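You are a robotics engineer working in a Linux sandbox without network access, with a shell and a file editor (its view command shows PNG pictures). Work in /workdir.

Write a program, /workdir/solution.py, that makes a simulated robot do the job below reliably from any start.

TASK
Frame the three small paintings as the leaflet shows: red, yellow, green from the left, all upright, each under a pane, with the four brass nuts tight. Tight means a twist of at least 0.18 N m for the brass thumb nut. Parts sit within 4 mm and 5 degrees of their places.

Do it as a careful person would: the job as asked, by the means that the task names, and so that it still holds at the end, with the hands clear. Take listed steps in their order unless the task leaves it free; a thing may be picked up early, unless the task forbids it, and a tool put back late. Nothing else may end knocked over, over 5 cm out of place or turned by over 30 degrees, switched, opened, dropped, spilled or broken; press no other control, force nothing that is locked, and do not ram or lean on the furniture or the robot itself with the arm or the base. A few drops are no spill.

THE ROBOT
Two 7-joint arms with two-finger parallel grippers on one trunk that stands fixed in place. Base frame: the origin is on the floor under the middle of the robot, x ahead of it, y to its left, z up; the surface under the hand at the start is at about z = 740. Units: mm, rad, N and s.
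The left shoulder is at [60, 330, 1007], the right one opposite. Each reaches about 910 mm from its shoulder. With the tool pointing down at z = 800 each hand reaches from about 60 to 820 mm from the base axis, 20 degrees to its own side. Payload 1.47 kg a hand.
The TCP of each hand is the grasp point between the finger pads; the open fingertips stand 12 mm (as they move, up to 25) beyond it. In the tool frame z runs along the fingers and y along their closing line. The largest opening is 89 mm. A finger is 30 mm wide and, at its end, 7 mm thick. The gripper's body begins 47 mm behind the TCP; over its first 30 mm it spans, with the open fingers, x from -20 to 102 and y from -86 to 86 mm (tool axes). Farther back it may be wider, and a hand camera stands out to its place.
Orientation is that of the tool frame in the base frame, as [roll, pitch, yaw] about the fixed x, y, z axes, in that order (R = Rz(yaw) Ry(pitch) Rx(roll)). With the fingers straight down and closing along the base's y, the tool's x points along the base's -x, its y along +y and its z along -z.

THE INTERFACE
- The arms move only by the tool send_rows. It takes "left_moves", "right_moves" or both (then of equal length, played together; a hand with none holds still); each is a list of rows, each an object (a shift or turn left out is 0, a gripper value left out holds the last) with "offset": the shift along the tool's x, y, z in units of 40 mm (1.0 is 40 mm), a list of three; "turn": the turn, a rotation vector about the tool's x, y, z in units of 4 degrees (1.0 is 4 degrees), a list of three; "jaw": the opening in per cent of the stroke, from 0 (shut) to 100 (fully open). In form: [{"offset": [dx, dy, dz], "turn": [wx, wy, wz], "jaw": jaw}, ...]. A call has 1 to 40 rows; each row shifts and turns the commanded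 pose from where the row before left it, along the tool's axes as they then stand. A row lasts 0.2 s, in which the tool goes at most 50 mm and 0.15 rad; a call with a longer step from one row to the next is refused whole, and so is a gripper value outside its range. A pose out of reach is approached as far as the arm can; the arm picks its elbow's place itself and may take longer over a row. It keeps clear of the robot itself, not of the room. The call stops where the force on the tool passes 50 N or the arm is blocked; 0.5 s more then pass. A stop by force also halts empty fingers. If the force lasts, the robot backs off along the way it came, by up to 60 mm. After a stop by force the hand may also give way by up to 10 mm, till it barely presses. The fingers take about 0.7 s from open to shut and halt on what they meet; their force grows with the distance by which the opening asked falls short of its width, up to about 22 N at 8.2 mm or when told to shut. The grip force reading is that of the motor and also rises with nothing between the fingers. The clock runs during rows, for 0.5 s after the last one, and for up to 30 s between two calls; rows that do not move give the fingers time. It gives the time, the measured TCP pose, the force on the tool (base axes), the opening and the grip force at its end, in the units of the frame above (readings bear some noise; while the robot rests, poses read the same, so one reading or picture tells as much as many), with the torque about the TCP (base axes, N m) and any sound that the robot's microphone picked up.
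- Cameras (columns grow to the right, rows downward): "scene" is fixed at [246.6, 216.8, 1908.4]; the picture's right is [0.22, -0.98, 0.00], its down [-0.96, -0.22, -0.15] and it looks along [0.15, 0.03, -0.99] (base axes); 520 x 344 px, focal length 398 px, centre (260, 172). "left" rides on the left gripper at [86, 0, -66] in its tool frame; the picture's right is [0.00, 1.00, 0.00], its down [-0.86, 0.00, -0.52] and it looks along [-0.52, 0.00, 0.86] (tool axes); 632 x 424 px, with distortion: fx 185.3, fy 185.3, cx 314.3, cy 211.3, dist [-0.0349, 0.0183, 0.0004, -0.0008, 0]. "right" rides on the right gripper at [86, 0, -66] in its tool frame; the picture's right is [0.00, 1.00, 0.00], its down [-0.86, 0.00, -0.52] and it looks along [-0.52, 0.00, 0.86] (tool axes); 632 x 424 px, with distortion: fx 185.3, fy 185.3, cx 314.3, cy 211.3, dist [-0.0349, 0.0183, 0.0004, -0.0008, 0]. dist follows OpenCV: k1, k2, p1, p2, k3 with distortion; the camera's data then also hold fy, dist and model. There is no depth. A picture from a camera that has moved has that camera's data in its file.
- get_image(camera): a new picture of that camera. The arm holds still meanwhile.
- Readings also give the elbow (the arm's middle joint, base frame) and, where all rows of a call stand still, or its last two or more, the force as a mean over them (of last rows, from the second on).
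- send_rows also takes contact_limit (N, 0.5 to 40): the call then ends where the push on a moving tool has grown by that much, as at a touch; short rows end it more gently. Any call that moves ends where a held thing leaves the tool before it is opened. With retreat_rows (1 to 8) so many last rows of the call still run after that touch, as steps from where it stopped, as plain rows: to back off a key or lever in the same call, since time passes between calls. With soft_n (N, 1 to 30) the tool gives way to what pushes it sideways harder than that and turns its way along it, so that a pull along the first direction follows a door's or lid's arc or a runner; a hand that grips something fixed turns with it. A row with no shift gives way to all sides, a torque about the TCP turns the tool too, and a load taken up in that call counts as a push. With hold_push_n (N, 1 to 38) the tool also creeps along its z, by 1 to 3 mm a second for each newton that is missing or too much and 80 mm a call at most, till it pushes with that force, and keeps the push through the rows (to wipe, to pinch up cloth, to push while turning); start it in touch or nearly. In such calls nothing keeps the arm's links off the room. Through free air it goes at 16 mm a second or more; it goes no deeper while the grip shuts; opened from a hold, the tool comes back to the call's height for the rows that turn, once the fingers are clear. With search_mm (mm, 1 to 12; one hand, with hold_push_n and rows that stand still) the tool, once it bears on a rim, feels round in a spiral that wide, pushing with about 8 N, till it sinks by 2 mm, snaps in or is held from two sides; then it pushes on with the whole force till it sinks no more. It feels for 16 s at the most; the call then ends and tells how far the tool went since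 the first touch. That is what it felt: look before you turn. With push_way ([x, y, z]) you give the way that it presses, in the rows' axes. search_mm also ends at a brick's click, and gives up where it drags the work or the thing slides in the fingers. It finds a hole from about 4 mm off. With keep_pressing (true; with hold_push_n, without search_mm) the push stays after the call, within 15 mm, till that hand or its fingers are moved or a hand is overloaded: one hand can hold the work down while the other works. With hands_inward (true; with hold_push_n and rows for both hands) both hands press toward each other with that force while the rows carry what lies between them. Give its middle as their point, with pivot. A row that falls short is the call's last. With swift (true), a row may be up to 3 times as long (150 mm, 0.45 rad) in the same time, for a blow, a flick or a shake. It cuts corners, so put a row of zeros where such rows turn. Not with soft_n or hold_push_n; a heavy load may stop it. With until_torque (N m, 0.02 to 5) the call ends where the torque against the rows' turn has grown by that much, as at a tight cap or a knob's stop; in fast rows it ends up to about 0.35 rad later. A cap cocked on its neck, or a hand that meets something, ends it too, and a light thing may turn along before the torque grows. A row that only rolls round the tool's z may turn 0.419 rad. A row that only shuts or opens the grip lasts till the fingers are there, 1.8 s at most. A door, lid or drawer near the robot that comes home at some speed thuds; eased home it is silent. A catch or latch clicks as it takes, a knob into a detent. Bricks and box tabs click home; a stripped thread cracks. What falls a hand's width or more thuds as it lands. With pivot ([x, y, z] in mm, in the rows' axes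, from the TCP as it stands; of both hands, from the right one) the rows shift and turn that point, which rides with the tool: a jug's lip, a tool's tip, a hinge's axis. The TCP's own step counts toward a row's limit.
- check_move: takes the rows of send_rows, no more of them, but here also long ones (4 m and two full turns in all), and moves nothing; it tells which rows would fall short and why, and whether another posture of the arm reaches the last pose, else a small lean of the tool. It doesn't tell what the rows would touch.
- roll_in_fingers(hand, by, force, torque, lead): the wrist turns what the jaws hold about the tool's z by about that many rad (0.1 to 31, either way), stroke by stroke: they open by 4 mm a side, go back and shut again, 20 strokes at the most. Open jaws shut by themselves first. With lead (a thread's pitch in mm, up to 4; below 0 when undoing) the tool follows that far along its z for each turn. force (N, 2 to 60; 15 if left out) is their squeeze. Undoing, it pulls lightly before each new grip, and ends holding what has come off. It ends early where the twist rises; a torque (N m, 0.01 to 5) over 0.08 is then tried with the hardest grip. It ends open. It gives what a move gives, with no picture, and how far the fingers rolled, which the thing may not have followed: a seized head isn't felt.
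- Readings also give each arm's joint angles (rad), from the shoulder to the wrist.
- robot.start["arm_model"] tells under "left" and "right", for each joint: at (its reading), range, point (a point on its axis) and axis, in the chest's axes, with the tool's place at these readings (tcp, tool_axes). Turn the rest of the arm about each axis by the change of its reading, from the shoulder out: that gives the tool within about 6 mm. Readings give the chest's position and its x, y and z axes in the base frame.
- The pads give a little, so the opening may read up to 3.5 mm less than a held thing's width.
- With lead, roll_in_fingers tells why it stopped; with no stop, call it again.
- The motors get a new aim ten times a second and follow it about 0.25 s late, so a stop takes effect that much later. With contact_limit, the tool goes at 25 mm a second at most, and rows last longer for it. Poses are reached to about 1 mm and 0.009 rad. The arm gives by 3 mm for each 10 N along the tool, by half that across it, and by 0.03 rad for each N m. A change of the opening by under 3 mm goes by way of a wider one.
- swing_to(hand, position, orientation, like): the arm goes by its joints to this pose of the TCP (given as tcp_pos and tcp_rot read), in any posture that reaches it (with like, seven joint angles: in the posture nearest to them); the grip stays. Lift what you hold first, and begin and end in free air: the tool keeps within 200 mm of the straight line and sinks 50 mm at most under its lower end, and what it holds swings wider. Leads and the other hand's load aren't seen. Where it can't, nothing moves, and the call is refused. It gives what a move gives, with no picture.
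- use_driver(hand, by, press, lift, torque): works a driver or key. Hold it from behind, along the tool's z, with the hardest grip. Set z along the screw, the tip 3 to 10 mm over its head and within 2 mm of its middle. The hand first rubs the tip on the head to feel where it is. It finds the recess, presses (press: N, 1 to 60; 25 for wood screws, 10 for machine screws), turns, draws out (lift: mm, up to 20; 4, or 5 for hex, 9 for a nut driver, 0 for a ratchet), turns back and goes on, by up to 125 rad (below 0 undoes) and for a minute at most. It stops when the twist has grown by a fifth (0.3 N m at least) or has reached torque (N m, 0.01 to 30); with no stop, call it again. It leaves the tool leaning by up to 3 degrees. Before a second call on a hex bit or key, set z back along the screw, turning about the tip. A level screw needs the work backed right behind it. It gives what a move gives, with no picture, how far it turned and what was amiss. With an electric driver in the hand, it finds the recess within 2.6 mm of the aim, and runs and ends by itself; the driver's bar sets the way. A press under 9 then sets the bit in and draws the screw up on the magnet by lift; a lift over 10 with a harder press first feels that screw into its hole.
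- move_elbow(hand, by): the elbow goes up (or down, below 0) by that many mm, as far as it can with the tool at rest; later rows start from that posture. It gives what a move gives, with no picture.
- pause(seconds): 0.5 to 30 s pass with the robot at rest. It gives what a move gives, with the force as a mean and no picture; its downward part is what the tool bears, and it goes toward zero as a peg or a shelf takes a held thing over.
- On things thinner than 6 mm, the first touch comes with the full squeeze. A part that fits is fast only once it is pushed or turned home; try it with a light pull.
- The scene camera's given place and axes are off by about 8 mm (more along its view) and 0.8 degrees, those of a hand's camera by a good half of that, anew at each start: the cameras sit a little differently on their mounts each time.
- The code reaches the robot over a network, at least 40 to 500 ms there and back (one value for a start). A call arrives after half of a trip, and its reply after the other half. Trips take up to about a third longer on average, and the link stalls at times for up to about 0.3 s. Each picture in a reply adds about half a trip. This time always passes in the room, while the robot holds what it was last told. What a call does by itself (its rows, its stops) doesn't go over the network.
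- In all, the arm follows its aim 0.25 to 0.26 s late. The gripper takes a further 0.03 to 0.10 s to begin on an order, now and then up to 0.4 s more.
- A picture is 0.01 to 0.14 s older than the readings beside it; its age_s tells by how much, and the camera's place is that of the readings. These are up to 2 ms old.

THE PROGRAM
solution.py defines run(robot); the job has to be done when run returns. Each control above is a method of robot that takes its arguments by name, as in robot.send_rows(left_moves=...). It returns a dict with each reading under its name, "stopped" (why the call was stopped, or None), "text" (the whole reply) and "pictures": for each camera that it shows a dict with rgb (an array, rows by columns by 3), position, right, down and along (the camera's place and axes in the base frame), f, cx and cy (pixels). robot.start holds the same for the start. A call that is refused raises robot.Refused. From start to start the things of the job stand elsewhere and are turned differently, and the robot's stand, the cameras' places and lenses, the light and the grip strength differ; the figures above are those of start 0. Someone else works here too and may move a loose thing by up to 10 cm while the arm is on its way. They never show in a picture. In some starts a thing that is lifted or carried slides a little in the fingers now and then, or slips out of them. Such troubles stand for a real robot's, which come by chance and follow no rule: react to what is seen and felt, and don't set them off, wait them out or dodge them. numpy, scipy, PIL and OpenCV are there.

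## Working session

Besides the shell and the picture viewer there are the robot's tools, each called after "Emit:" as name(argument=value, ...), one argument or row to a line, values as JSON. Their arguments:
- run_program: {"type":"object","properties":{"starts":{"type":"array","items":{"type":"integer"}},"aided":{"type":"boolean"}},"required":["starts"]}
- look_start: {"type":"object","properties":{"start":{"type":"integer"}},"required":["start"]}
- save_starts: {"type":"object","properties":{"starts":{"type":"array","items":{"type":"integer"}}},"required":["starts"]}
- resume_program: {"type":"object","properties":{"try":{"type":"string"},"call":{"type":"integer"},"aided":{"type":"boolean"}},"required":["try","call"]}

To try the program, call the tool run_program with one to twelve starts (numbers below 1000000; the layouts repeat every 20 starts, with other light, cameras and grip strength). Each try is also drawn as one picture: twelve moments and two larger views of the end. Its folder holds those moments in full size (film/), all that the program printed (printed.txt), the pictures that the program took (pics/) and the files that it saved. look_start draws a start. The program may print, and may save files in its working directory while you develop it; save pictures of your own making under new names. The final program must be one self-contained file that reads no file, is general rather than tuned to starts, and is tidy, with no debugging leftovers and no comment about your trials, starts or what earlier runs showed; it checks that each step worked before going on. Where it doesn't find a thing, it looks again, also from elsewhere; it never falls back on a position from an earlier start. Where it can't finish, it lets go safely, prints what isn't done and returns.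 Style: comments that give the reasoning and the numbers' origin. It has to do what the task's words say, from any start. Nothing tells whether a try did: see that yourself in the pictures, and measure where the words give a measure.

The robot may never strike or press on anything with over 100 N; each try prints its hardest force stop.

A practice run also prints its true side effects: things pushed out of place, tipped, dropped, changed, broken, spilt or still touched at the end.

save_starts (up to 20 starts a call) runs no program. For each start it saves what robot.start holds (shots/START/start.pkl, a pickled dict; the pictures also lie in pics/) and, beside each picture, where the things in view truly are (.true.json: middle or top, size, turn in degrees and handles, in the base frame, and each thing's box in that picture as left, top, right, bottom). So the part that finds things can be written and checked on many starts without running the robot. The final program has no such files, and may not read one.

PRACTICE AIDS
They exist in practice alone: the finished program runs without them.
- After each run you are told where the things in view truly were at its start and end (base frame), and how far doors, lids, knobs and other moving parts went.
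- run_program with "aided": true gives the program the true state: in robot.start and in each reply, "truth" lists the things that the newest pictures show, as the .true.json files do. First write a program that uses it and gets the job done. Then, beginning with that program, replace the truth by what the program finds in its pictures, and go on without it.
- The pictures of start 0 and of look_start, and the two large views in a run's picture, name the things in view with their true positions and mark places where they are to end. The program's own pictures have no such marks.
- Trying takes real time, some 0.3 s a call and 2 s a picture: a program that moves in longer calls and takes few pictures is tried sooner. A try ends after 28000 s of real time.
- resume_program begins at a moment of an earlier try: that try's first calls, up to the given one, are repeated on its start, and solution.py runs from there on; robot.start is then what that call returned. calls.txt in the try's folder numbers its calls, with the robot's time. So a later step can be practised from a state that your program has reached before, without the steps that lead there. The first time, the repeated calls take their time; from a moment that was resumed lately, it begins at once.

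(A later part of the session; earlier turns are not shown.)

```bash
cd /workdir && cat src/f*.py
```

```text
# ---------------------------------------------------------------------------
# What is known of the table, and plans that fit into it
# ---------------------------------------------------------------------------

AREA = (180, -640), (960, 900)       # the part of the room that the hands can reach, and a little more


class Part:
    """A loose part. It is astray if it fell, was moved or did not go in: then it may lie anyhow, also on the work."""

    def __init__(self, shape, where, astray=False):
        self.shape, self.pose, self.astray = shape, where, astray
        self.bumps = []          # where the fingertips were when a try to take it failed

    def falls_from(self, where):
        self.pose, self.astray, self.bumps = pose((*where[:2, 3], TABLE + 8), yaw_of(where)), True, []

    def is_upset(self):
        """A nut falls back onto its collar from up to 48 degrees, a rail onto its underside from up to 60."""
        return lean_of(self.pose) > 48


class Seat:
    """Where a part belongs, in the frame's axes.

    entry   the height of the part's underside at which it first meets a rim or a stud
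    lean_to   the way in which it may be pushed for its neighbours to have room
    """

    def __init__(self, shape, place, yaw, entry, lean_to=(0, 0, 0)):
        self.shape, self.pose, self.entry, self.lean_to = shape, pose(place, yaw), entry, np.array(lean_to)
        self.solid = np.sort(apply(self.pose, shape.solid), 0)

    def goals(self, frame):
        return [frame @ self.pose @ pose(yaw=turn) for turn in self.shape.turns]

    def holds(self, frame, where):
        """Is a part at this pose in the seat, or can it be brought in without lifting it?"""
        if self.shape is NUT:
            return apart(frame @ self.pose, where) < 4
        # The play allows about 2 mm at the corners. A plate that hangs on its pocket's rim can be pushed in.
        leeway = (12, 5, 12) if self.shape.holds is PLATE_HOLDS else (3.5, 3.5, 2.5)
        return any(np.all(abs(corners(inverse(goal) @ where, self.shape.solid) - self.shape.hull) < leeway)
                   for goal in self.goals(frame))


# The leaflet's steps. Seen with the paintings upright, the frame's x runs to the right.
STEPS = [
    [Seat(shape, (k * PITCH, 0, POCKET_FLOOR), 0, FRAME_TOP) for k, shape in zip((-1, 0, 1), PAINTINGS)],
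    [Seat(PANE, (k * PITCH, 0, POCKET_FLOOR + 6), 0, FRAME_TOP) for k in (-1, 0, 1)],
    [Seat(MOUNT, (0, 0, FRAME_TOP), 0, STUD_TOP)],
    [Seat(SHORT_RAIL, (k * 133, 0, MOUNT_TOP), 90, STUD_TOP, (k, 0, 0)) for k in (-1, 1)],
    [Seat(LONG_RAIL, (0, k * 60, MOUNT_TOP), 0, STUD_TOP - 7, (0, k, 0)) for k in (-1, 1)],
    [Seat(NUT, (x, y, RAIL_TOP), 0, STUD_TOP) for x, y in STUDS],
]


class Grip:
    """A way to hold a part.

    tool    the tool's pose in the part's axes
    depth   how far the fingertips go past the part's top
    seats   whether the part can be put into its seat so
    laid    the part's pose over a level place as it is let go there
    """

    def __init__(self, tool, width, depth, cost=0.0, seats=False, laid=np.eye(4)):
        self.tool, self.width, self.depth, self.cost, self.seats, self.laid = tool, width, depth, cost, seats, laid
        self.open, self.shut = np.vstack([finger_points(width + 14), BODY_POINTS]), finger_points(width)


@functools.cache
def grips_of(shape):
    # A part may be fetched with the tool leaning, which reaches 4 mm farther for each degree.
    leans = (0, -10, 10, -20, 20) if shape.holds is PLATE_HOLDS else (0,) if shape is FRAME else (0, -10, 10)
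    grips = []
    for (x, y, yaw, width), flip, lean in itertools.product(shape.holds, (0, 180), leans):
        tool = (pose((x, y, shape.size[2] - shape.depth), yaw + flip) @ pose(tilt=(0, lean, 0))
                @ tool_pose(fingertip(width) * UP, 0))
        # A long rail's end shows in the picture only if it is the near one and lies under the camera.
        unseen_end = shape is LONG_RAIL and x * tool[0, 0] <= 0
        off_axis = shape is NUT and (x, y) != (0, 0)
        # A plate taken by its ends leaves the fingers little room, so that is the last resort.
        cost = 0.03 * np.hypot(x, y) + abs(lean) / 4 + 3 * unseen_end + 3 * off_axis + 13 * (width > 70)
        grips.append(Grip(tool, width, shape.depth, cost, not lean and not off_axis))
    return grips


def righting_grips(part):
    """Ways to take a part that lies on its side or back, and to let it go turned towards upright.

    Over the table the tool can lean 25 degrees with its camera down, 50 with it up, and 42 sideways.
    That rights a part from its side, and brings a nut from its back onto its side.
    """
    shape, on_back = part.shape, lean_of(part.pose) > 135
    upper_side = np.degrees(np.arctan2(part.pose[2, 1], part.pose[2, 0]))
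    # Each way is: the tool's yaw, lean and offset along its x, the width held, and the turn before letting go.
    if shape is NUT:
        # It is held near the fingers' lower corner, which then stays clear of the ground. Where
        # there is no room to lean, it is first carried into the open as it lies.
        ways = [(0, -25, 9, 26, 75)] if on_back else [(0, -22, 9, 26, 68), (180, 40, -9, 26, 62)]
        yaws = [0] if on_back else range(0, 360, 90)
        ways += [(yaw, 0, x, 14 if yaw % 180 else 26, 0) for yaw in yaws for x in (-9, 9)]
        sides, past, depth = (range(0, 360, 15), 3.5, 15) if on_back else ([upper_side], 7, 19)
    elif shape.holds is PLATE_HOLDS:
        # It is held above its middle, by the two edges that slope, and falls flat when it is let go.
        side = 90 * round(upper_side / 90)
        width, slope = shape.size[:2] if side % 180 else shape.size[1::-1]
        ways = [(0, -25, 0, width, 45), (180, 25, 0, width, 45)]
        sides, past, depth = [side], -8, slope / 2 - 8
    else:
        ways = [(yaw, 0, x, 14, 42) for yaw in (-90, 90) for x in (0, -20, 20)]
        sides, past, depth = [90 * np.sign(upper_side)], shape.depth - 12, shape.depth
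    grips = []
    for side, (yaw, lean, x, width, turn) in itertools.product(sides, ways):
        # These axes have z upwards as the part lies, and y along the line that it is to be turned about.
        lying = pose((shape.size[2] / 2 + (shape is NUT)) * UP, side) @ pose(tilt=(0, 180 if on_back else 90, 0))
        tool = lying @ pose(yaw=yaw) @ pose(tilt=(0, lean, 0)) @ tool_pose((x, 0, fingertip(width) - past), 0)
        laid = pose(yaw=side) @ pose(tilt=(0, turn, 0)) @ inverse(lying)
        lowest = apply(laid, np.vstack([shape.hull, apply(tool, finger_points(width))]))[:, 2].min()
        grips.append(Grip(tool, width, depth, 0 if turn else 12, laid=pose(-lowest * UP) @ laid))
    return grips


class Move:
    """One hand takes a part to a goal: its seat, or (seat None) a place to be picked up from again."""

    def __init__(self, cost, hand=None, grip=None, goal=None, seat=None):
        self.cost, self.hand, self.grip, self.goal, self.seat = cost, hand, grip, goal, seat


def cheapest(moves):
    return min(moves, key=lambda move: move.cost, default=Move(np.inf))


class Room:
    def __init__(self, hands):
        self.hands = hands
        self.frame = self.leaflet = None
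        self.loose = []          # parts that were seen lying about
        self.filled = []         # seats that have their part
        self.rests = []          # level places that a part was taken from
        self.sweeps = {}         # what seat_cost has worked out for nuts
        self.sheet = self.bare = self.rim = None     # the table from above, its free cells, its outline

    def has(self, shape):
        return any(seat.shape is shape for seat in self.filled)

    def on_studs(self):
        return [seat for seat in self.filled if seat.pose[2, 3] >= FRAME_TOP]

    def covers(self, but=None):
        """The rails and nuts that are in place, as things that stand in a camera's way."""
        return [(self.frame @ seat.pose, seat.shape) for seat in self.on_studs()
                if seat is not but and seat.shape is not MOUNT]

    def bare_edges(self):
        """The frame's own edges. In a filled pocket the plate's edge shows better, and would pass for the rim."""
        outline, *pockets = FRAME.edges
        return [outline] + [pocket for pocket, seat in zip(pockets, STEPS[0]) if seat not in self.filled]

    def landmarks(self):
        """Edges that have no play on the frame: its studs, the nuts on them, and its own while they show."""
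        stud = [stud_edges(RAIL_TOP if self.has(SHORT_RAIL) else MOUNT_TOP)]
        marks = [] if self.has(MOUNT) else self.bare_edges()
        for seat in STEPS[-1]:
            place = seat.pose[:3, 3]
            marks += ([edges.shifted(place) for edges in NUT.edges] if seat in self.filled
                      else [edges.shifted(place * (1, 1, 0)) for edges in stud])
        return marks

    def seat_of(self, part):
        """The seat that a loose part has got into by itself, or without all having gone to plan."""
        return next((seat for step in STEPS for seat in step if seat.shape is part.shape
                     and seat not in self.filled and seat.holds(self.frame, part.pose)), None)

    def known(self, but=None):
        """The pose and shape of every part whose place is sure, loose or seated."""
        return ([(part.pose, part.shape) for part in self.loose if part is not but and not part.astray]
                + [(self.frame @ seat.pose, seat.shape) for seat in self.filled])

    def is_taken(self, part, where):
        """Is what looks like this part there another one?"""
        middle = (where @ part.shape.middle)[:3, 3]
        return any(clearance([middle], other, shape.solid) < 1.5
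                   for other, shape in self.known(but=part) if shape.colour == part.shape.colour)

    def above_ground(self, points):
        """How far points stay clear of the table and the work."""
        solids = FRAME_SOLIDS + [seat.solid for seat in self.filled]
        return min(points[:, 2].min() - TABLE, clearance(points, self.frame, solids))

    def clear_of_furniture(self, points):
        """Clear of the leaflet, and of the robot's stand with the feet of the arms?"""
        if self.leaflet is not None and clearance(points, self.leaflet, LEAFLET + [[-10, 0, 0], [0, 0, 0]]) <= 0:
            return False
        return points[:, 0].min() > 135

    def pose_cost(self, hand, tool, width):
        """Infinite if the hand cannot work at this pose; above zero near its limits."""
        stretch = max(hand.stretch(tool), hand.stretch(pose(50 * UP) @ tool))
        wrist = abs(hand.wrist(tool)) + lean_of(tool @ DOWN) * 0.7
        if stretch > REACH or wrist > WRIST_RANGE:
            return np.inf
        if not self.clear_of_furniture(apply(tool, np.vstack([finger_points(width + 14), BODY_POINTS]))):
            return np.inf
        # A lean across the arm's plane twists the forearm.
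        across = np.degrees(np.arcsin(abs((pose(yaw=-hand.bearing(tool)) @ tool)[1, 2])))
        return max(0, stretch - REACH + 12) / 6 + max(0, wrist - 100) / 20 + max(0, across - 20) / 2

    def grip_cost(self, hand, part, where, grip):
        """The same for gripping a part at `where`, with the room that the fingers have there."""
        tool = where @ grip.tool
        cost = grip.cost + self.pose_cost(hand, tool, grip.width)
        if np.isinf(cost):
            return cost
        points = apply(tool, grip.open)
        gap = min([clearance(points, self.frame, FRAME_SOLIDS + [seat.solid for seat in self.filled])]
                  + [clearance(points, other.pose, other.shape.solid) for other in self.loose if other is not part])
        sunk = -min(gap, self.above_ground(apply(tool, grip.shut)))
        tips = apply(tool, finger_ends(grip.width))
        cost += sum(10 * ramp(np.linalg.norm(tips[:, None] - bump, axis=2).min(), 45, 15) for bump in part.bumps)
        # What is not bare table may be a tray's rim, which is 10 mm high.
        cost += 2 * sum(tip[2] < TABLE + 5 and not self.sheet.at(self.bare, tip) for tip in tips)
        return cost + 1.5 * np.clip(6 - gap, 0, 6) + 4 * max(0, sunk - 0.8)

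    def seat_cost(self, hand, goal, grip, shape):
        """The same for putting a part into its seat; a nut is turned there in strokes of 140 degrees."""
        tool = goal @ grip.tool
        if shape is not NUT:
            return self.pose_cost(hand, tool, grip.width)
        key = hand, tuple(tool.round(3).flat)        # a nut's many grips and turns come to a few tool poses
        if key not in self.sweeps:
            sweep = (self.pose_cost(hand, tool @ pose(yaw=turn), grip.width) for turn in range(0, 141, 20))
            self.sweeps[key] = max(sweep) if hand.wrist(tool) > 0 else np.inf
        return self.sweeps[key]

    def seat_costs(self, seat, frame):
        """For each hand and grip the best way to seat the part."""
        return [cheapest(Move(self.seat_cost(hand, goal, grip, seat.shape), hand, grip, goal, seat)
                         for goal in seat.goals(frame))
                for hand in self.hands for grip in grips_of(seat.shape) if grip.seats]

    def moves_from(self, part, where, endings):
        for end in endings:
            if np.isfinite(end.cost):
                yield Move(end.cost + self.grip_cost(end.hand, part, where, end.grip),
                           end.hand, end.grip, end.goal, end.seat)

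    def direct(self, part, seat):
        return cheapest(self.moves_from(part, part.pose, self.seat_costs(seat, self.frame)))

    def free_cells(self, but=None):
        free = self.bare.copy()
        for where, solid in [(part.pose, part.shape.solid) for part in self.loose if part is not but]:
            free[self.sheet.polygon(corners(where, solid + [[-6], [6]]))] = 0
        return free

    def resting_places(self, part, keep_free):
        """Level poses at which the part can be put down, the nearest to both arms first."""
        free = self.free_cells(but=part)
        free[self.sheet.polygon(corners(self.frame, FRAME.solid + [[-12], [12]]))] = 0
        if keep_free is not None:
            free[self.sheet.polygon(keep_free)] = 0
        length, width, _ = part.shape.size
        # The fingers need 16 mm on the two sides that they hold; elsewhere 6 will do.
        length, width = (length + 32, width + 12) if part.shape.holds[0][2] else (length + 12, width + 32)
        if part.shape is NUT:    # it may be held from any side, and may roll
            length = width = 70
        places = []
        for yaw in range(0, 180, 30):
            score, _ = self.sheet.match([free], lambda x, y: 1.0 * within(x, y, length, width),
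                                        np.hypot(length, width) / 2, [yaw])
            # The middle of a free patch is safer than its edge, so the patches are thinned first.
            fits = (score > 0.999).astype(np.uint8)
            depth = cv2.distanceTransform(fits, cv2.DIST_L2, 3)
            fits = (depth > 0) & (depth >= np.minimum(cv2.dilate(depth, np.ones((9, 9), np.uint8)), 4))
            _, first = np.unique(self.sheet.points[fits] // 24, axis=0, return_index=True)
            places += [pose(point, yaw) for point in self.sheet.points[fits][first]]
        if keep_free is None and not part.is_upset():
            places += [rest.pose for rest in self.rests if np.array_equal(rest.shape.size[:2], part.shape.size[:2])
                       and all(apart(rest.pose, other.pose) > 70 for other in self.loose)]
        middle = pose((470, 0, 0))
        return sorted(places, key=lambda where: apart(where, middle) + 0.3 * apart(where, part.pose))

    def by_way_of_table(self, part, seat, starts=None, keep_free=None):
        """The best move to a resting place from which the part can then be seated.

        starts limits the hands and grips, as for a part that is already held.
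        """
        grips = righting_grips(part) if part.is_upset() else grips_of(part.shape)
        starts = starts or [Move(self.grip_cost(hand, part, part.pose, grip), hand, grip)
                            for hand in self.hands for grip in grips]
        starts = sorted((move for move in starts if np.isfinite(move.cost)), key=lambda move: move.cost)[:8]
        endings = self.seat_costs(seat, self.frame) if seat else []
        found = []
        for place in self.resting_places(part, keep_free):
            for where in (place, place @ pose(yaw=180)):
                move = cheapest(Move(start.cost + self.grip_cost(start.hand, part, where @ start.grip.laid, start.grip),
                                     start.hand, start.grip, where @ start.grip.laid) for start in starts)
                if seat and np.isfinite(move.cost):
                    move.cost += cheapest(self.moves_from(part, where, endings)).cost
                if np.isfinite(move.cost):
                    found.append(move)
            if len(found) > 24:
                break
        return cheapest(found)

    def plan(self, part, seat):
        if part.is_upset():
            return self.by_way_of_table(part, None)
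        move = self.direct(part, seat)
        if move.cost > 12:
            detour = self.by_way_of_table(part, seat)
            detour.cost += 12
            move = cheapest([move, detour])
        return move

    def workable(self, frame):
        """Can every empty seat be reached if the frame lies there? The nuts' are the hardest."""
        seats = [seat for step in STEPS[::-1] for seat in step if seat not in self.filled]
        return all(np.isfinite(cheapest(self.seat_costs(seat, frame)).cost) for seat in seats)

    def frame_shift(self):
        """The shortest slide of the frame over the bare table that makes it workable.

        Gives the shift, the corners of the ground that it sweeps, and the loose parts in the way.
        """
        free = self.bare.copy()
        # Beside a part the table was hidden from the cameras for some 15 mm.
        for where, solid in [(part.pose, part.shape.solid) for part in self.loose] + [(self.frame, FRAME.solid)]:
            free[self.sheet.polygon(corners(where, solid + [[-16], [16]]))] = 1
        # It may overhang the table's edge by a little.
        free[self.sheet.polygon(widened(self.rim, 25)) & ~self.sheet.polygon(widened(self.rim, -8))] = 1
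        options = []
        for shift in itertools.product(range(-130, 41, 10), range(-100, 101, 10), [0]):
            solid = FRAME.solid + [[-5], [5]]
            swept = np.vstack([corners(self.frame, solid), corners(pose(shift) @ self.frame, solid)])
            cells = self.sheet.polygon(swept)
            if np.count_nonzero(cells & (free == 0)) < 12:
                blocking = [part for part in self.loose
                            if (cells & self.sheet.polygon(corners(part.pose, part.shape.solid))).any()]
                options.append((np.linalg.norm(shift) + 80 * len(blocking), np.array(shift, float), swept, blocking))
        for _, shift, swept, blocking in sorted(options, key=lambda option: option[0]):
            # 5 mm short of the aim must do too, for the frame gives a little in the fingers.
            if shift.any() and self.workable(pose(shift - 5 * unit(shift)) @ self.frame):
                return shift, swept, blocking
        raise Trouble('there is no place for the frame at which the hands reach all of it')


def widened(outline, by):
    """A convex outline with its corners moved out along both axes."""
    return outline + by * np.sign(outline - (outline.min(0) + outline.max(0)) / 2)
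```

```bash
cd /workdir && cat src/g*.py
```

```text
# ---------------------------------------------------------------------------
# Going about and looking
# ---------------------------------------------------------------------------

def attitudes(shape, astray):
    """The tilts that a fit is begun with. Even at the start a rail or nut may lie aslant on a tray's rim."""
    # One side may rest on something up to 35 mm high.
    pitch, roll = np.minimum(18, 2000 / shape.size[:2])
    tilts = [(0, 0, 0)]
    if astray or shape.colour in ('wood', 'brass'):
        tilts += [(-roll, 0, 0), (roll, 0, 0)]
    if astray or shape is NUT:
        tilts += [(0, -pitch, 0), (0, pitch, 0)]
    if astray and shape.colour == 'wood':
        tilts += [(-90, 0, 0), (90, 0, 0)]
    if astray and shape is NUT:
        tilts += [apply(pose(yaw=yaw), (90, 0, 0)) for yaw in range(0, 360, 30)]
    if astray and shape.holds is PLATE_HOLDS:        # it may stand against the frame
        tilts += [apply(pose(yaw=yaw), (55, 0, 0)) for yaw in range(0, 360, 90)]
    return tilts


def measure(part, views, guess, screens):
    """The pose of a part near a rough one."""
    shape, middle = part.shape, guess @ part.shape.middle
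    tries = []
    for rise, tilt in itertools.product((0, -7, 7), attitudes(shape, part.astray)):
        start = pose(middle[:3, 3] + rise * UP, yaw_of(guess)) @ pose(tilt=tilt) @ inverse(shape.middle)
        # A nut is too small to show a tilt of a few degrees, so it is taken to be level if that fits nearly as well.
        level = shape is NUT and not any(tilt)
        fit = refine([Fit(shape.edges, start, LEVEL if level else LOOSE, screens)], views, (9, 6, 4, 2.5, 1.5, 1.0))
        # A few points agree more easily than many.
        tries.append((fit.count / (fit.seen + 15) + 0.1 * level, fit))
        if fit.support > 0.88 and not part.astray:
            break
    best = max(tries, key=lambda item: item[0])[1]
    if shape is NUT and part.astray and lean_of(best.pose) < 48:
        turned = best.pose @ shape.middle @ pose(tilt=(180, 0, 0)) @ inverse(shape.middle)
        fit = refine([Fit(shape.edges, turned, best.belief, screens)], views)
        if shows_collar(fit.pose, views):
            return fit
    return best


def shows_collar(where, views):
    """Does a nut have its collar up? Its outline is much the same both ways, but the collar's rim shows as a ring."""
    rings = apply(where, [[s[0] for s in circle(radius, 0, count=36)] for radius in np.arange(7, 11.1, 0.5)])
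    light = np.hstack([log_colour(sample(view.image, view.project(rings)))[..., :2].mean(2) for view in views])
    # Across the rim the log of the brightness bends by 0.25 or more; on the head's flat top by about 0.1 at most.
    return np.percentile(abs(light[4:] + light[:-4] - 2 * light[2:-2]).max(0), 70) > 0.17


def colour_share(shape, where, views):
    """How much of a painting at this pose has the painting's colour, in the view that shows the most of it."""
    points = apply(where, list(itertools.product(range(-21, 22, 3), range(-33, 34, 3), [shape.size[2]])))
    return max(np.mean(sample(view.maps()[shape.colour], view.project(points)) * view.sees(points)) for view in views)


def measure_held(shape, view, held, screens):
    """The pose of a part that was at `held` in the tool's axes, but may have slid since."""
    # Between the pads it can slide along x and z and turn about y; little else. One picture does not
    # tell how far off a nut is, so its depth in the fingers is left to the touch on the stud.
    turn, (depth, pitch) = abs(held[:3, :3].T), (0.1, 1) if shape is NUT else (0.5, 2)
    belief = np.r_[turn @ (1.5, 0.3, depth), turn @ (0.7, pitch, 0.7)]
    # The long edges agree wherever it has slid to, so the fit is begun at several places. Each try has
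    # a handicap, for a wider search finds some more edges by chance.
    tries = [(0.05 * (x != 0), x, 1, (2.5, 2, 1.5, 1.0)) for x in (0, -3, 3, -6, 6, -9, 9)]
    tries.append((0.15, 0, 3, (10, 7, 4, 2.5, 1.5, 1.0)))
    fits = [(handicap, refine([Fit(shape.edges, view.tool @ pose((x, 0, 0)) @ held, belief * looseness, screens)],
                              [view], radii)) for handicap, x, looseness, radii in tries]
    return max(fits, key=lambda item: item[1].support - item[0])[1]


def stood_upright(where, views):
    """The painting's pose with its y towards the top. All three show a pale plant whose leaves rise from the stem."""
    x, y = np.meshgrid(np.arange(-20.0, 21), np.arange(-32.0, 33))
    points, rising = apply(where, np.dstack([x, y, np.full_like(x, 6)])), 0.0
    for view in views:
        seen = cv2.erode(view.sees(points).astype(np.uint8), np.ones((5, 5), np.uint8))
        pale = cv2.GaussianBlur(log_colour(sample(view.image, view.project(points))[..., 2]), (0, 0), 1)
        upwards, across = np.gradient(pale)
        # Right of the stem, the edges of a rising leaf have slopes of opposite signs; left of it, of the same.
        rising -= (np.clip(x / 6, -1, 1) * upwards * across * seen * seen[::-1]).sum()
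    return where if rising > 0 else where @ pose(yaw=180)


class Scout:
    """Moves the hands over the table and keeps the Room up to date."""

    def __init__(self, robot):
        self.robot = robot
        self.hands = self.left, self.right = Hand(robot, 'left'), Hand(robot, 'right')
        self.room = Room(self.hands)

    # -- getting about --

    def travel(self, hand, goal, opening=None):
        """Only one arm is over the work at a time."""
        self.park(self.other(hand))
        self.move(hand, goal, opening)

    def move(self, hand, goal, opening):
        """Up to a safe height, across, and down to the goal; if need be by a way nearer to the robot."""
        outline = np.vstack([hand.outline(), finger_points(opening or hand.read('width'))])

        def lack(tool):
            return max(0.0, SAFE - apply(tool, outline)[:, 2].min())

        def raised(tool):
            return pose(lack(tool) * UP) @ tool

        def drawn_back(tool, by):
            return pose((-np.clip(tool[0, 3] - 380, 0, by), 0, 0)) @ tool

        if hand.twist() > 26 and apart(hand.tool(), goal) > 80:
            # A swing may dip by 50 mm on its way, and the end of a held rail by some more.
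            hand.rise(lack(pose(-65 * UP) @ hand.tool()))
            hand.untwist()
        elif lack(hand.tool()) > 4:
            hand.rise(lack(hand.tool()))
        start, end, routes = hand.tool(), raised(goal), []
        for by in (0, 40, 80, 130, 190, 260):
            stations = [drawn_back(start, by), drawn_back(end, by), end] if by else [end]
            path = hand.line(start, stations[0], unwound=hand.unwound_wrist())
            for a, b in zip(stations, stations[1:]):
                path += hand.line(a, b)
            path = [raised(tool) for tool in path]
            routes.append((sum(not self.room.clear_of_furniture(apply(tool, outline)) for tool in path), by, path))
            if routes[-1][0] == 0:
                break
        hand.follow(min(routes)[2], opening, rest=0 if lack(goal) else 2)
        if lack(goal):
            # A long move can end 5 mm off, so the way down is a move of its own.
            hand.go(goal, step=25.0, contact_limit=GUARD)

    def park(self, hand):
        place = tool_pose((330, 560 * hand.outward, 980), 180)
        if apart(hand.tool(), place) > 30:
            self.move(hand, place, None if hand.part else STROKE)

    def other(self, hand):
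        return self.right if hand is self.left else self.left

    def nearest_hand(self, where):
        return min(self.hands, key=lambda hand: np.linalg.norm(where[:3, 3] - hand.shoulder))

    def look(self, hand, tool):
        """A picture from as near to this pose as the arm's reach and the leaflet allow."""
        outline = hand.outline() if hand.part else np.vstack([finger_points(STROKE), BODY_POINTS])
        tool = hand.within_reach(pose(max(0.0, SAFE - apply(tool, outline)[:, 2].min()) * UP) @ tool)
        way = (tool[:3, 3] - hand.shoulder) * (1, 1, 0)
        tool = pose(unit(way) * max(0.0, 190 - np.linalg.norm(way))) @ tool      # the elbow bends no further
        while tool[0, 3] > 400 and not self.room.clear_of_furniture(apply(tool, outline)):
            tool = pose((-10, 0, 0)) @ tool
        excess = hand.wrist(tool) - np.clip(hand.wrist(tool), -WRIST_RANGE, WRIST_RANGE)
        self.travel(hand, tool @ pose(yaw=excess), None if hand.part else STROKE)
        return hand.view()

    def look_from_both_sides(self, hand, shape, where, tool=None):
        """Two pictures 110 mm apart, from just high enough to show all of the part."""
        top = apply(where, shape.size[2] * UP)
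        if tool is None:
            tool = min((tool_pose(top, yaw_of(where) + shape.view_yaw + flip) for flip in (0, 180)),
                       key=lambda tool: abs(hand.wrist(tool)))
        tool = tool_pose(top, yaw_of(tool @ DOWN))
        ahead = relative(tool, corners(where, shape.solid))[:, 0].max() * 0.45 - 45
        sides = [tool @ pose((ahead, side, -65 - 0.22 * shape.size.max())) for side in (-55, 55)]
        return [self.look(hand, side) for side in sorted(sides, key=lambda side: apart(side, hand.tool()))]

    def touch(self, hand, where, headroom=7):
        """How high above the frame's underside the surface is that is expected at this tool pose."""
        opening = 14
        self.travel(hand, pose((fingertip(opening) + headroom + 7) * UP) @ where, opening)
        hand.align(pose((fingertip(opening) + headroom) * UP) @ where, [(0, 0, 0)], 2.0, 2.0)
        hand.feel(-(headroom + 7) * UP, 3)
        return hand.tips() - self.room.frame[2, 3]

    # -- the first look round --

    def survey(self):
        """Find everything roughly. The frame serves to check both cameras."""
        views = self.look_round()
        _, frame = next(self.likely_places(FRAME, views, AREA, TABLE + FRAME_TOP, 3.0, 1))
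        # The frame is the same both ways round; its top is taken to be the side away from the robot.
        self.room.frame = frame if frame[0, 1] > 0 else frame @ pose(yaw=180)
        self.room.leaflet = find_leaflet(views, self.room.frame)
        first_place = self.room.frame
        self.feel_height(self.left, self.calibrate(self.left, LEVEL))
        # Both arms read true to well under a millimetre, so the second may lean on the first one's result.
        self.calibrate(self.right, (0.7, 0.7, 0.01, 0.01, 0.01, 0.2))
        self.map_table(views)
        self.room.leaflet = find_leaflet(views, first_place)
        # Long before short and paintings before nuts: the one could pass for the other.
        kit = [(painting, 1) for painting in PAINTINGS]
        for shape, count in kit + [(MOUNT, 1), (LONG_RAIL, 2), (SHORT_RAIL, 2), (NUT, 4), (PANE, 3)]:
            step = 2 if shape in (NUT, PANE) else 3
            for _, where in self.likely_places(shape, views, AREA, shape.height, step, count):
                self.room.loose.append(Part(shape, stood_upright(where, views) if shape in PAINTINGS else where))

    def look_round(self):
        """Four pictures from high up show the whole table, and where it is free."""
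        views = [self.look(hand, tool_pose((480, y, 1005), yaw)) for hand, y, yaw in (
            (self.right, -330, 270), (self.right, 20, 270), (self.left, 560, 90), (self.left, 200, 90))]
        self.map_table(views)
        return views

    def map_table(self, views):
        room = self.room
        room.sheet = Sheet(views, *AREA, TABLE, 2.0)
        room.bare = bare_table(room.sheet)
        count, labels, stats, _ = cv2.connectedComponentsWithStats(room.bare)
        large = np.isin(labels, [k for k in range(1, count) if stats[k, cv2.CC_STAT_AREA] > 1500])
        if not large.any():
            raise Trouble('the table is not to be seen')
        room.rim = cv2.convexHull(room.sheet.points[large][:, :2].astype(np.float32))[:, 0]

    def likely_places(self, shape, views, area, height, step, count, part=None):
        """Candidates for a shape: on the table, and not where something other than `part` is known to be."""
        room = self.room
        # On the frame a part may lie on others, so only those are left out that have much its colour.
        similar = ('yellow', 'brass') if shape.colour in ('yellow', 'brass') else (shape.colour,)
        known = [(where, other) for where, other in room.known(but=part)
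                 if apart(where, room.frame) > 150 or other.colour in similar]
        # A strip of the wooden floor beside the table would pass for a rail.
        sheet = Sheet(views, *area, height, step, room.leaflet, widened(room.rim, 0 if shape.colour == 'wood' else 15),
                      [corners(where, other.solid + [[-2], [2]]) for where, other in known])
        return candidates(shape, sheet, count)

    def calibrate(self, hand, belief):
        """Find how the camera sits on the hand, from pictures of the frame with the hand turned four ways."""
        for _ in range(3):
            centre = apply(self.room.frame, FRAME_TOP * UP)
            bearing = hand.bearing(tool_pose(centre, 0))
            inward = pose(yaw=bearing)[:3, :3] @ (0, -25, 0)
            ways = [(90, (0, 0, 0)), (150, inward), (210, (0, -25, 0)), (270, (0, 0, 0))]
            ways.sort(key=lambda way: way[0] * -np.sign(hand.unwound_wrist()))
            views = [self.look(hand, tool_pose(centre, bearing + yaw, tilt) @ pose((-20, 0, -110)))
                     for yaw, tilt in ways]
            hand.camera.correction = np.eye(4)
            fit = refine([Fit(FRAME.edges, self.room.frame, belief)], views, (12, 8, 6, 4, 2.5, 1.5, 1, 1), hand.camera)
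            # Each picture must agree by itself, or the frame was moved in between.
            if all(support(FRAME.edges, fit.pose, view) > 0.45 for view in views) and fit.support > 0.6:
                self.room.frame = fit.pose
                return views
            hand.camera.correction = np.eye(4)
            self.search_frame(hand)
            belief = (10, 10, belief[2], 0.01, 0.01, 10)
        raise Trouble('the frame back is not to be found')

    def feel_height(self, hand, views):
        """Pictures hardly tell a lower frame from a higher camera; a touch on the frame's wall does."""
        room = self.room
        tools = [room.frame @ tool_pose((x, y, FRAME_TOP), yaw) for x, y, *_ in FRAME.holds for yaw in (0, 180)]
        tool = min(tools, key=lambda tool: hand.stretch(tool) + abs(hand.wrist(tool)))
        error = self.touch(hand, tool) - FRAME_TOP
        if abs(error) < 3:
            fit = Fit(FRAME.edges, pose(error * UP) @ room.frame, SLIDING)
            room.frame = refine([fit], views, (4, 2.5, 1.5, 1, 1), hand.camera).pose

    # -- the frame --

    def track_frame(self, views, screens=(), leeway=0.5):
        """Correct the frame's pose by what is within 2.5 mm of where it should be; tells whether it is there.

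        Mount and rails have play, so they only bear witness; the pose comes from the landmarks.
        """
        room, screens = self.room, list(screens)
        own = Fit(room.landmarks(), room.frame, (leeway, leeway, 0.01, 0.01, 0.01, 0.4 * leeway), screens)
        fits = [own] + [Fit(seat.shape.edges[:1], room.frame @ seat.pose, SEATED, screens + room.covers(but=seat))
                        for seat in room.on_studs() if seat.shape is not NUT]
        refine(fits, views, (2.5, 2.0, 1.5, 1.0))
        if sum(fit.count - 0.45 * fit.seen for fit in fits) <= 0 or own.count < max(6, 0.3 * own.seen):
            return False
        room.frame = own.pose
        return True

    def locate_frame(self, hand):
        """Measure the frame from two pictures that show all of it."""
        room = self.room
        if hand.part and hand.part.shape.size[0] > 100:      # it would hide too much
            hand = self.other(hand)
        edges, lift = (MOUNT.edges, pose(FRAME_TOP * UP)) if room.has(MOUNT) else (room.bare_edges(), np.eye(4))
        for _ in range(3):
            views = self.look_from_both_sides(hand, FRAME, room.frame)
            rough = refine([Fit(edges, room.frame @ lift, SLIDING, room.covers())], views, (8, 6, 4, 2.5, 1.5, 1.0))
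            if rough.support > 0.45:
                room.frame = rough.pose @ inverse(lift)
                if self.track_frame(views, leeway=2.0):
                    return
            self.search_frame(hand)
        raise Trouble('the frame back is not to be found')

    def search_frame(self, hand):
        """Find the frame roughly after it has been moved, looking from higher up and round about."""
        room = self.room
        shape, height = (MOUNT, MOUNT_TOP) if room.has(MOUNT) else (FRAME, FRAME_TOP)
        for aside in (0, 150, -150, 300, -300):
            centre = apply(room.frame, height * UP) + (0, aside, 0)
            view = self.look(hand, tool_pose(centre, 180) @ pose((-20, 0, -220)))
            score, where = next(self.likely_places(shape, [view], (centre - 330, centre + 330), centre[2], 3.0, 1))
            if score > 0.6:
                yaw = yaw_of(room.frame) + (yaw_of(where) - yaw_of(room.frame) + 90) % 180 - 90
                room.frame = pose((*where[:2, 3], room.frame[2, 3]), yaw)
                return
        raise Trouble('the frame back is not to be found')

    # -- loose parts --

    def guesses(self, part, views, centre, span):
        """Where in these pictures, within span of the centre, the part may be: scores and poses, the best first."""
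        shape = part.shape
        # It may lie on anything from the table to the studs; two pictures agree only at its true height.
        heights = TABLE + shape.size[2] + (np.arange(2, 51, 8) if len(views) > 1 else np.array([8, 26]))
        step, area = 1.5 if span < 200 else 2.0 if shape.size[0] < 100 else 2.5, (centre - span, centre + span)
        places, distinct = [], []
        for height in heights:
            places += self.likely_places(shape, views, area, height, step, 3, part)
        for score, where in sorted(places, key=lambda place: -place[0]):
            if all(apart(where, other) > 15 for _, other in distinct):
                distinct.append((score, where))
        return distinct

    def recognise(self, part, views, guess):
        """The fit of the part near this guess, if it can be believed."""
        shape, room = part.shape, self.room
        screens = [(where, other) for where, other in room.known(but=part)
                   if (other.size[2] > 10 or other is shape is PANE) and apart(where, guess) < 250]
        fit = measure(part, views, guess, screens)
        if shape in PAINTINGS and colour_share(shape, fit.pose, views) < 0.25:       # all three have the same edges
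            return None
        # Beside the frame nothing is higher than a pane on its tray, 18 mm.
        hull = apply(fit.pose, shape.hull)
        at_frame = clearance(hull, room.frame, box(330, 184, 0, 99)) < 0
        possible = -4 < hull[:, 2].min() - TABLE < (60 if at_frame else 22)
        if lean_of(fit.pose) > 36 and shape.size[2] < 10:
            # Only against the frame can a plate stand so steeply, and stray edges easily look like that.
            possible &= at_frame and shape is not MOUNT and fit.support > 0.75
        enough = fit.support > shape.least and fit.count > max(36, 0.55 * shape.size.max())
        return fit if possible and enough and not room.is_taken(part, fit.pose) else None

    def inspect(self, hand, part, tool=None):
        """Measure a part from close by; tells whether it is there, or near there."""
        shape, room = part.shape, self.room
        for _ in range(3):
            views = self.look_from_both_sides(hand, shape, part.pose, tool)
            fit = None if part.astray else self.recognise(part, views, part.pose)
            if fit is None:
                part.astray = True
                places = self.guesses(part, views, part.pose[:3, 3], shape.size.max() / 2 + 130)
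                guesses = [where for score, where in places if score > 0.25][:3]
                fits = [self.recognise(part, views, where) for where in guesses + [part.pose]]
                fit = max(filter(None, fits), key=lambda fit: fit.count * fit.support, default=None)
            if fit is None:
                # What lies off the middle of these pictures is worth another look; what lies in it is not.
                if not guesses or apart(guesses[0], part.pose) < 25:
                    return False
                part.pose = guesses[0]
            else:
                moved, part.pose = apart(fit.pose, part.pose), fit.pose
                if moved < 25:
                    if shape in PAINTINGS:
                        part.pose = stood_upright(part.pose, views)
                    elif shape is NUT and lean_of(part.pose) < 1:        # so that some grips lie along the rails
                        part.pose = pose(part.pose[:3, 3], yaw_of(room.frame))
                    return True
            tool = None
        return False

    def search(self, shape, near):
        """Look over the table, beginning at `near`, until a loose part of this shape is found."""
        room, part, tried, doubtful = self.room, Part(shape, near, astray=True), [], []

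        def found(where):
            if any(apart(where, other) < 25 for other in tried):
                return False
            tried.append(where)
            part.pose = where
            if self.inspect(self.nearest_hand(where), part):
                room.loose.append(part)
            return part in room.loose

        # The places overlap widely, for a pane shows only from 25 degrees or more beside the upright.
        spots = [pose((x, y, 0)) for x in (400, 620) for y in range(-420, 721, 190)]
        for spot in [near] + sorted(spots, key=lambda spot: apart(spot, near)):
            centre = np.r_[spot[:2, 3], shape.height]
            view = self.look(self.nearest_hand(spot), tool_pose(centre + (120 + shape.size.max() / 3) * UP, 180))
            for score, where in self.guesses(part, [view], centre, 300):
                if score > shape.likely and found(where):
                    return
                doubtful.append((score, where))
        if not any(found(where) for _, where in sorted(doubtful, key=lambda item: -item[0])[:12]):
            raise Trouble(f'no {shape.name} is to be found')
```

```bash
cd /workdir && cat src/h*.py
```

```text
# ---------------------------------------------------------------------------
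# The job
# ---------------------------------------------------------------------------

TIGHT = 0.27                 # N m: half as much again as is asked for
# Where a part is tried, in mm beside its seat, with a new look before each round.
# The arm's own scatter often does it at the second go.
ROUNDS = [[(0, 0), (0, 0)], [(0, 0), (0.7, 0), (-0.7, 0)], [(0, 0), (0, 0.7), (0, -0.7)],
          [(0.7, 0.7), (-0.7, -0.7), (0.7, -0.7), (-0.7, 0.7)]]


class Job(Scout):

    def do(self):
        self.persist(self.survey)
        for step in STEPS:
            for _ in step:
                self.persist(self.fill_one, step)
        # The stack settles as its four corners are drawn down, so each nut is tried once more.
        for seat in self.room.filled[-4:]:
            self.persist(self.tighten_again, seat)

    def persist(self, action, *arguments):
        for tries_left in reversed(range(8)):
            try:
                return action(*arguments)
            except (Trouble, self.robot.Refused) as trouble:
                if not tries_left:
                    raise
                print(f'Trying again: {trouble}.')
                self.empty_hands()

    def fill_one(self, step):
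        self.make_workable()
        self.fill(*self.choose([seat for seat in step if seat not in self.room.filled]))

    def choose(self, seats):
        """The part and seat that are easiest to bring together; but first one that may be lying on the work."""
        room = self.room
        for shape in dict.fromkeys(seat.shape for seat in seats):
            if not any(part.shape is shape for part in room.loose):
                self.search(shape, room.frame)
        pairs = [(part, seat) for seat in seats for part in room.loose if part.shape is seat.shape]
        return min(pairs, key=lambda pair: (not pair[0].astray, room.seat_of(pair[0]) is not pair[1],
                                            room.direct(*pair).cost))

    def fill(self, part, seat):
        """Bring the part into its seat, if need be by way of the table and the other hand."""
        room = self.room
        for _ in range(7):
            hand = self.find_again(part, room.plan(part, seat))
            if room.seat_of(part):
                seat = room.seat_of(part)
                if part.shape is NUT:
                    hand = self.reach_for_stud(seat, part.pose[2, 3] - room.frame[2, 3])
            else:
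                move = room.plan(part, seat)
                if np.isinf(move.cost):
                    self.look_round()    # the parts that are gone have left room for a handover
                    raise Trouble(f'no hand can bring the {part.shape.name} to its place')
                hand = move.hand
                self.pick(part, move)
                if move.seat is None:
                    self.set_down(hand, move.goal)
                    continue
                placed = inverse(room.frame) @ move.goal
                self.insert(hand, seat, placed)
                part.astray = True       # until it has been felt in its place
                if part.shape is NUT:
                    # The first grip was not about the nut's very axis, and maybe not deep. The stroke
                    # that caught the thread has left the nut 1.4 mm below the stud's tip.
                    top = (*seat.pose[:2, 3], STUD_TOP - 1.4 + NUT.size[2])
                    self.reach_round_nut(hand, tool_pose(top, yaw_of(placed @ move.grip.tool @ DOWN)))
            if part.shape is NUT:
                self.tighten(hand, seat)
            elif not self.bed_down(hand, seat):
                continue
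            room.loose.remove(part)
            room.filled.append(seat)
            return
        raise Trouble(f'the {part.shape.name} does not go into its place')

    def find_again(self, part, move):
        """A close look by the hand that is likely to take the part; gives that hand."""
        hand = move.hand or self.nearest_hand(part.pose)
        if not self.inspect(hand, part, part.pose @ move.grip.tool if move.hand else None):
            self.room.loose.remove(part)
            self.search(part.shape, part.pose)
            raise Trouble(f'a {part.shape.name} was not where it had been')
        return hand

    # -- taking and putting down --

    def pick(self, part, move):
        hand, grip, shape, room = move.hand, move.grip, part.shape, self.room
        # Where a try has failed before, as at a tray's rim, less room and less depth must do.
        opening = grip.width + (9 if part.bumps else 14)
        slack = 1.2 if grip.depth < 6 else 5 if not part.bumps else 6 if shape is NUT else 7
        self.travel(hand, part.pose @ grip.tool @ pose((0, 0, -grip.depth - 22)), opening)
        fit = refine([Fit(shape.edges, part.pose, (2, 2, 0.3, 0.5, 0.5, 1))], [hand.view()], (4, 2.5, 1.5, 1.0))
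        if fit.count < 0.25 * fit.seen:
            raise Trouble(f'the {shape.name} has moved')
        part.pose = fit.pose
        goal = part.pose @ grip.tool
        hand.align(goal @ pose((0, 0, -grip.depth - 2)), grip.shut, 0.9, 1.0)
        left = hand.feel(goal[:3, 3] - hand.tool()[:3, 3], 4)
        blocked = hand.reply['stopped'] and left > slack
        if not blocked:
            if grip.depth < 6:
                # The fingertips sink as they close, so a thin part is met gently and at the right height.
                higher = np.clip(-room.above_ground(apply(goal, grip.shut)) - 0.3, 0, 1.5)
                hand.jaw(grip.width + 5)
                hand.align(pose(higher * UP) @ goal, grip.shut, 1.5, 0.35, tries=5, limit=2 * GUARD)
            hand.jaw(0)
        if blocked or abs(hand.read('width') - grip.width) > 3:
            part.bumps.append(apply(hand.tool(), finger_ends(grip.width)))
            hand.jaw(opening)
            hand.back_off(15)
            raise Trouble(f'the fingers got no hold on the {shape.name}')
        # The pads centre the part and square it up; along them it stays as it lay.
        slip = inverse(hand.tool()) @ goal
        hand.part, hand.grip, hand.grip_width = part, grip, hand.read('width')
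        hand.held = pose(slip[:3, 3] * (1, 0, 1), tilt=turn_of(slip) * (0, 1, 0)) @ inverse(grip.tool)
        if not part.astray and lean_of(part.pose) < 4 and apart(part.pose, room.frame) > 170:
            room.rests.append(Part(shape, pose(part.pose[:3, 3], yaw_of(part.pose))))
        hand.go(pose(8 * UP) @ hand.tool(), step=4.0, rest=0)

    def set_down(self, hand, where):
        """Lower the held part until it, or a fingertip, touches."""
        part, goal = hand.part, where @ inverse(hand.held)
        self.travel(hand, pose(20 * UP) @ goal)
        hand.align(pose(8 * UP) @ goal, hand.grip.shut, 1.5, 2.0)
        hand.feel(-16 * UP, 3)
        hand.rise(hand.tips() - hand.tips(wider=12))         # of a tool that leans sideways, one finger opens downwards
        hand.release()
        hand.back_off(hand.grip.depth + 8)
        part.astray = False
        if lean_of(part.pose) > 10:
            part.falls_from(part.pose)

    def empty_hands(self):
        for hand in self.hands * 3:
            if hand.part:
                move = self.room.by_way_of_table(hand.part, None, [Move(0, hand, hand.grip)])
                try:
                    self.set_down(hand, move.goal if move.hand else hand.part.pose)
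                except (Trouble, self.robot.Refused) as trouble:
                    print(f'While putting a part down: {trouble}.')
        if any(hand.part for hand in self.hands):
            raise Trouble('a part cannot be put down')

    # -- seating --

    def sight(self, hand, placed):
        """One picture of the held part and the frame, from beside the seat so that the studs show."""
        shape, room = hand.part.shape, self.room
        for _ in range(3):
            tool = room.frame @ placed @ inverse(hand.held)
            if shape.colour == 'wood':
                aside = (-10, 36 * np.sign(relative(tool, room.frame[:3, 3])[1]), 0)
            else:
                aside = (-25, 0, -40) if shape is MOUNT else (-45, 0, 0)
            view = self.look(hand, tool @ pose(aside))
            fit = measure_held(shape, view, hand.held, room.covers() if shape.colour == 'wood' else [])
            if fit.support > 0.4:
                hand.held = inverse(view.tool) @ fit.pose
            if self.track_frame([view], [(view.tool @ hand.held, shape)]):
                return
            before = room.frame
            self.locate_frame(hand)
            if apart(before, room.frame) < 3:        # it has not moved: the close view was a poor one
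                return
        raise Trouble('the frame keeps moving')

    def insert(self, hand, seat, placed):
        """Lower the held part into the seat (placed: its pose there, in the frame's axes) and let go.

        The play is 1 mm and the arm is good to half of that, so a part that stops on a rim or a stud
        is lifted and tried again.
        """
        shape, room = seat.shape, self.room

        def height():
            return (inverse(room.frame) @ hand.tool() @ hand.held)[2, 3]

        for tries in ROUNDS:
            if tries is ROUNDS[2]:
                self.locate_frame(hand)
            self.sight(hand, placed)
            tool = room.frame @ placed @ inverse(hand.held)
            if hand.stretch(tool) > REACH + 8:
                raise Trouble(f'the place of the {shape.name} is out of reach')
            # The fingers stop on the frame; a plate drops the rest of the way. A nut stays on top of its stud.
            below_tips = apply(tool, finger_points(hand.grip_width))[:, 2].min() - (room.frame @ placed)[2, 3]
            end = STUD_TOP - 1 if shape is NUT else max(placed[2, 3], FRAME_TOP - below_tips)
            start = max(seat.entry, end) + (3 if shape.size[0] > 100 else 2)
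            self.travel(hand, pose((start + 8 - placed[2, 3]) * UP) @ tool)
            for aside in tries:
                above = room.frame @ pose(np.r_[aside, start - placed[2, 3]] + 0.3 * seat.lean_to) @ placed
                hand.align(above @ inverse(hand.held), corners(hand.held, shape.solid), 0.45, 1.0)
                hand.feel((end - (4 if shape is NUT else 1.5) - height()) * UP, 2.5)
                if end + 1.5 < height() < seat.entry - 5:
                    # It is on the studs, and rubs on them or on its neighbour.
                    hand.go(pose(room.frame[:3, :3] @ seat.lean_to * 0.7 + UP) @ hand.tool(), rest=0)
                    hand.feel((end - 1.5 - height()) * UP, 7)
                excess = height() - end
                if shape is not NUT:
                    # Nothing could stop a rail less than 7 mm above its seat; it has slid in the fingers.
                    is_in = excess < (0.8 if shape.holds is PLATE_HOLDS else 4.5)
                elif abs(excess) < 1.7:
                    is_in = self.catch_thread(hand)
                else:
                    # It has slid along the fingers: it is that much farther along the camera's line of sight.
                    is_in, hand.held = False, pose(np.clip(excess, -4, 6) * np.array([-1, 0, 1])) @ hand.held
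                if is_in:
                    hand.release()
                    return
                hand.go(pose((start - height()) * UP) @ hand.tool(), step=8.0, rest=0)
        raise Trouble(f'the {shape.name} does not go into its place')

    def catch_thread(self, hand):
        """Give the held nut one stroke under a light push; tells whether it then withstands a light pull."""
        start = hand.tool()
        strokes = [start @ hand.held @ pose(yaw=-turn) @ inverse(hand.held) for turn in range(0, 141, 7)]
        hand.follow(strokes[1:], hold_push_n=3)
        hand.go(pose(UP) @ hand.tool(), rest=1)      # the arm gives by 1 mm under that push
        if hand.feel(5 * UP, 3) > 1.5:
            hand.go(pose(-UP) @ hand.tool(), rest=0)
            return True
        hand.follow([pose(5 * UP) @ tool for tool in strokes[::-1]])
        return False

    def excess(self, hand, seat):
        """By touch, how much higher than it should be a plate, the mount or a rail lies in its seat."""
        room, shape = self.room, seat.shape
        spots = [(other, room.frame @ seat.pose @ tool_pose((x, y, shape.size[2]), yaw + flip), np.hypot(x, y))
                 for other in self.hands for x, y, yaw, _ in shape.holds for flip in (0, 180)]
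        hand, tool, _ = min(spots, key=lambda spot: room.pose_cost(spot[0], pose(25 * UP) @ spot[1], 14) + spot[2] / 10
                            + 8 * (spot[0] is not hand) + abs(hand.wrist(spot[1]) - hand.unwound_wrist()) / 100)
        return self.touch(hand, tool, headroom=18 if shape.size[0] > 100 else 12) - seat.solid[1, 2]

    def bed_down(self, hand, seat):
        """Feel whether a part is down in its seat. A plate that hangs on its pocket's rim is pushed in."""
        if seat.shape.holds is not PLATE_HOLDS:
            return abs(self.excess(hand, seat)) < 1.5    # on a stud's tip, its middle would be 7 mm or more too high
        for attempt in range(5):
            # A plate gives by about 0.6 mm under the fingers; on the rim its middle is 2 mm or more too high.
            excess = self.excess(hand, seat) + 0.6
            if excess < 1.3:
                return excess > -1.5
            if attempt < 4:
                self.squeeze(seat, attempt % 2)
        return False

    def squeeze(self, seat, axis):
        """Centre a plate over its pocket, along one of its axes, with fingers that shut as they slide on the frame."""
        room, width = self.room, seat.shape.size[axis]
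        place = seat.pose[0, 3], 0, FRAME_TOP + fingertip(STROKE)
        tools = [room.frame @ tool_pose(place, yaw - 90 * axis) for yaw in (90, 270)]
        move = cheapest(Move(room.pose_cost(hand, tool, width) + apart(hand.tool(), tool) / 100, hand, goal=tool)
                        for hand in self.hands for tool in tools)
        if np.isinf(move.cost):
            return
        hand = move.hand
        self.travel(hand, pose(20 * UP) @ move.goal, STROKE)
        hand.align(pose(10 * UP) @ move.goal, finger_points(STROKE), 0.7, 1.5)
        hand.feel(-13 * UP, 3)
        # The fingertips sink by up to 11 mm as they shut, so they go in steps while the hand keeps the push light.
        steps = list(np.arange(width - 6, STROKE - 3, 3.5)[::-1])
        while steps:
            # The robot takes the frame under the fingertips for a held thing, and stops when they lose touch with it.
            stopped = hand.send([row for opening in steps for row in (jaw_row(opening), {})], hold_push_n=3)
            steps = [opening for opening in steps[1:] if stopped and opening < hand.read('width') - 3]
        hand.jaw(hand.read('width') + 12)

    def tighten(self, hand, seat):
        """Run the nut between the fingers down its stud, 7 turns of 1 mm pitch, and feel that it is down."""
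        room, grip = self.room, inverse(self.room.frame) @ hand.tool()
        for _ in range(3):
            for _ in range(4):           # a call turns it for a minute, which is about three turns
                hand.reply = self.robot.roll_in_fingers(hand=hand.side, by=25.0, lead=1.0, torque=TIGHT)
                if hand.reply['stopped']:
                    break
            tight = 'torque asked for' in (hand.reply['stopped'] or '')
            top = tool_pose(seat.pose[:3, 3] + NUT.size[2] * UP, yaw_of(grip @ DOWN))
            excess = self.touch(hand, room.frame @ top, headroom=12) - top[2, 3]
            if excess < -3:
                raise Trouble('the nut is not on its stud')
            if tight and excess < 1.8:
                return
            self.reach_round_nut(hand, pose(excess * UP) @ top)
            if tight:                    # it has bound on its way down: a turn back frees it
                hand.reply = self.robot.roll_in_fingers(hand=hand.side, by=-min(6.3, 6.3 * (6 - excess)), lead=-1.0)
        raise Trouble('the nut does not run down its stud')

    def reach_round_nut(self, hand, top):
        """Open fingers round a nut on its stud; top is the tool's pose on the nut's top, in the frame's axes."""
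        width = NUT.size[0]
        goal = self.room.frame @ pose((fingertip(width) - NUT.depth) * UP) @ top
        self.travel(hand, pose((NUT.depth + 12) * UP) @ goal, width + 14)
        hand.align(pose((NUT.depth + 2) * UP) @ goal, finger_points(width), 0.9, 1.0)
        hand.feel(goal[:3, 3] - hand.tool()[:3, 3], 4)
        hand.align(goal, finger_points(width), 0.6, 1.0)

    def reach_for_stud(self, seat, height):
        """The same for a nut that is at this height on its stud, from afar; gives the hand."""
        room = self.room
        move = cheapest(room.seat_costs(seat, room.frame))
        hand = move.hand or self.nearest_hand(room.frame @ seat.pose)
        tool = move.goal @ move.grip.tool if move.hand else tool_pose((0, 0, 0), 120)
        yaw = yaw_of(inverse(room.frame) @ tool @ DOWN)
        self.locate_frame(hand)              # tightening a nut can turn the frame a little
        self.reach_round_nut(hand, tool_pose((*seat.pose[:2, 3], height + NUT.size[2]), yaw))
        return hand

    def tighten_again(self, seat):
        self.tighten(self.reach_for_stud(seat, RAIL_TOP), seat)

    # -- moving the frame --

    def make_workable(self):
        """If a stud is out of both hands' reach, or too near the leaflet, slide the frame a little."""
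        room = self.room
        if room.workable(room.frame):
            return
        shift, swept, blocking = room.frame_shift()
        for part in blocking:
            self.find_again(part, Move(np.inf))
            move = room.by_way_of_table(part, None, keep_free=widened(swept[:, :2], 10))
            if np.isinf(move.cost):
                raise Trouble(f'there is no other place for the {part.shape.name} that lies before the frame')
            self.pick(part, move)
            self.set_down(move.hand, move.goal)
        hand = self.nearest_hand(room.frame)
        aim = room.frame[:3, 3] + shift
        self.locate_frame(hand)
        grip = min(grips_of(FRAME), key=lambda grip: grip.cost + sum(
            room.pose_cost(hand, pose(by) @ room.frame @ grip.tool, grip.width) for by in (0 * shift, shift)))
        goal = room.frame @ grip.tool
        self.travel(hand, pose(25 * UP) @ goal, grip.width + 14)
        hand.align(pose((FRAME.depth + 2) * UP) @ goal, finger_points(grip.width), 1.2, 1.0)
        if hand.feel(goal[:3, 3] - hand.tool()[:3, 3], 4) > FRAME.depth - 3.2:
            raise Trouble('the fingers found no hold on the frame')
        hand.jaw(0)
        before = hand.tool()
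        hand.feel((aim - room.frame[:3, 3]) * (1, 1, 0), 15)
        room.frame = pose((hand.tool() - before)[:3, 3] * (1, 1, 0)) @ room.frame
        hand.jaw(grip.width + 14)
        self.locate_frame(hand)

    def finish(self):
        self.empty_hands()
        for hand in self.hands:
            self.park(hand)


def run(robot):
    job = Job(robot)
    try:
        job.do()
        print('The three paintings are framed and the four nuts are tight.')
    except Exception as trouble:         # whatever it was, the hands must still let go and draw back
        missing = [seat.shape.name for step in STEPS for seat in step if seat not in job.room.filled]
        print(f'Stopped: {trouble}. Not done: {", ".join(missing) or "the last check of the nuts"}.')
    try:
        job.finish()
    except (Trouble, robot.Refused) as trouble:
        print(f'The hands are not clear of the work: {trouble}.')
```

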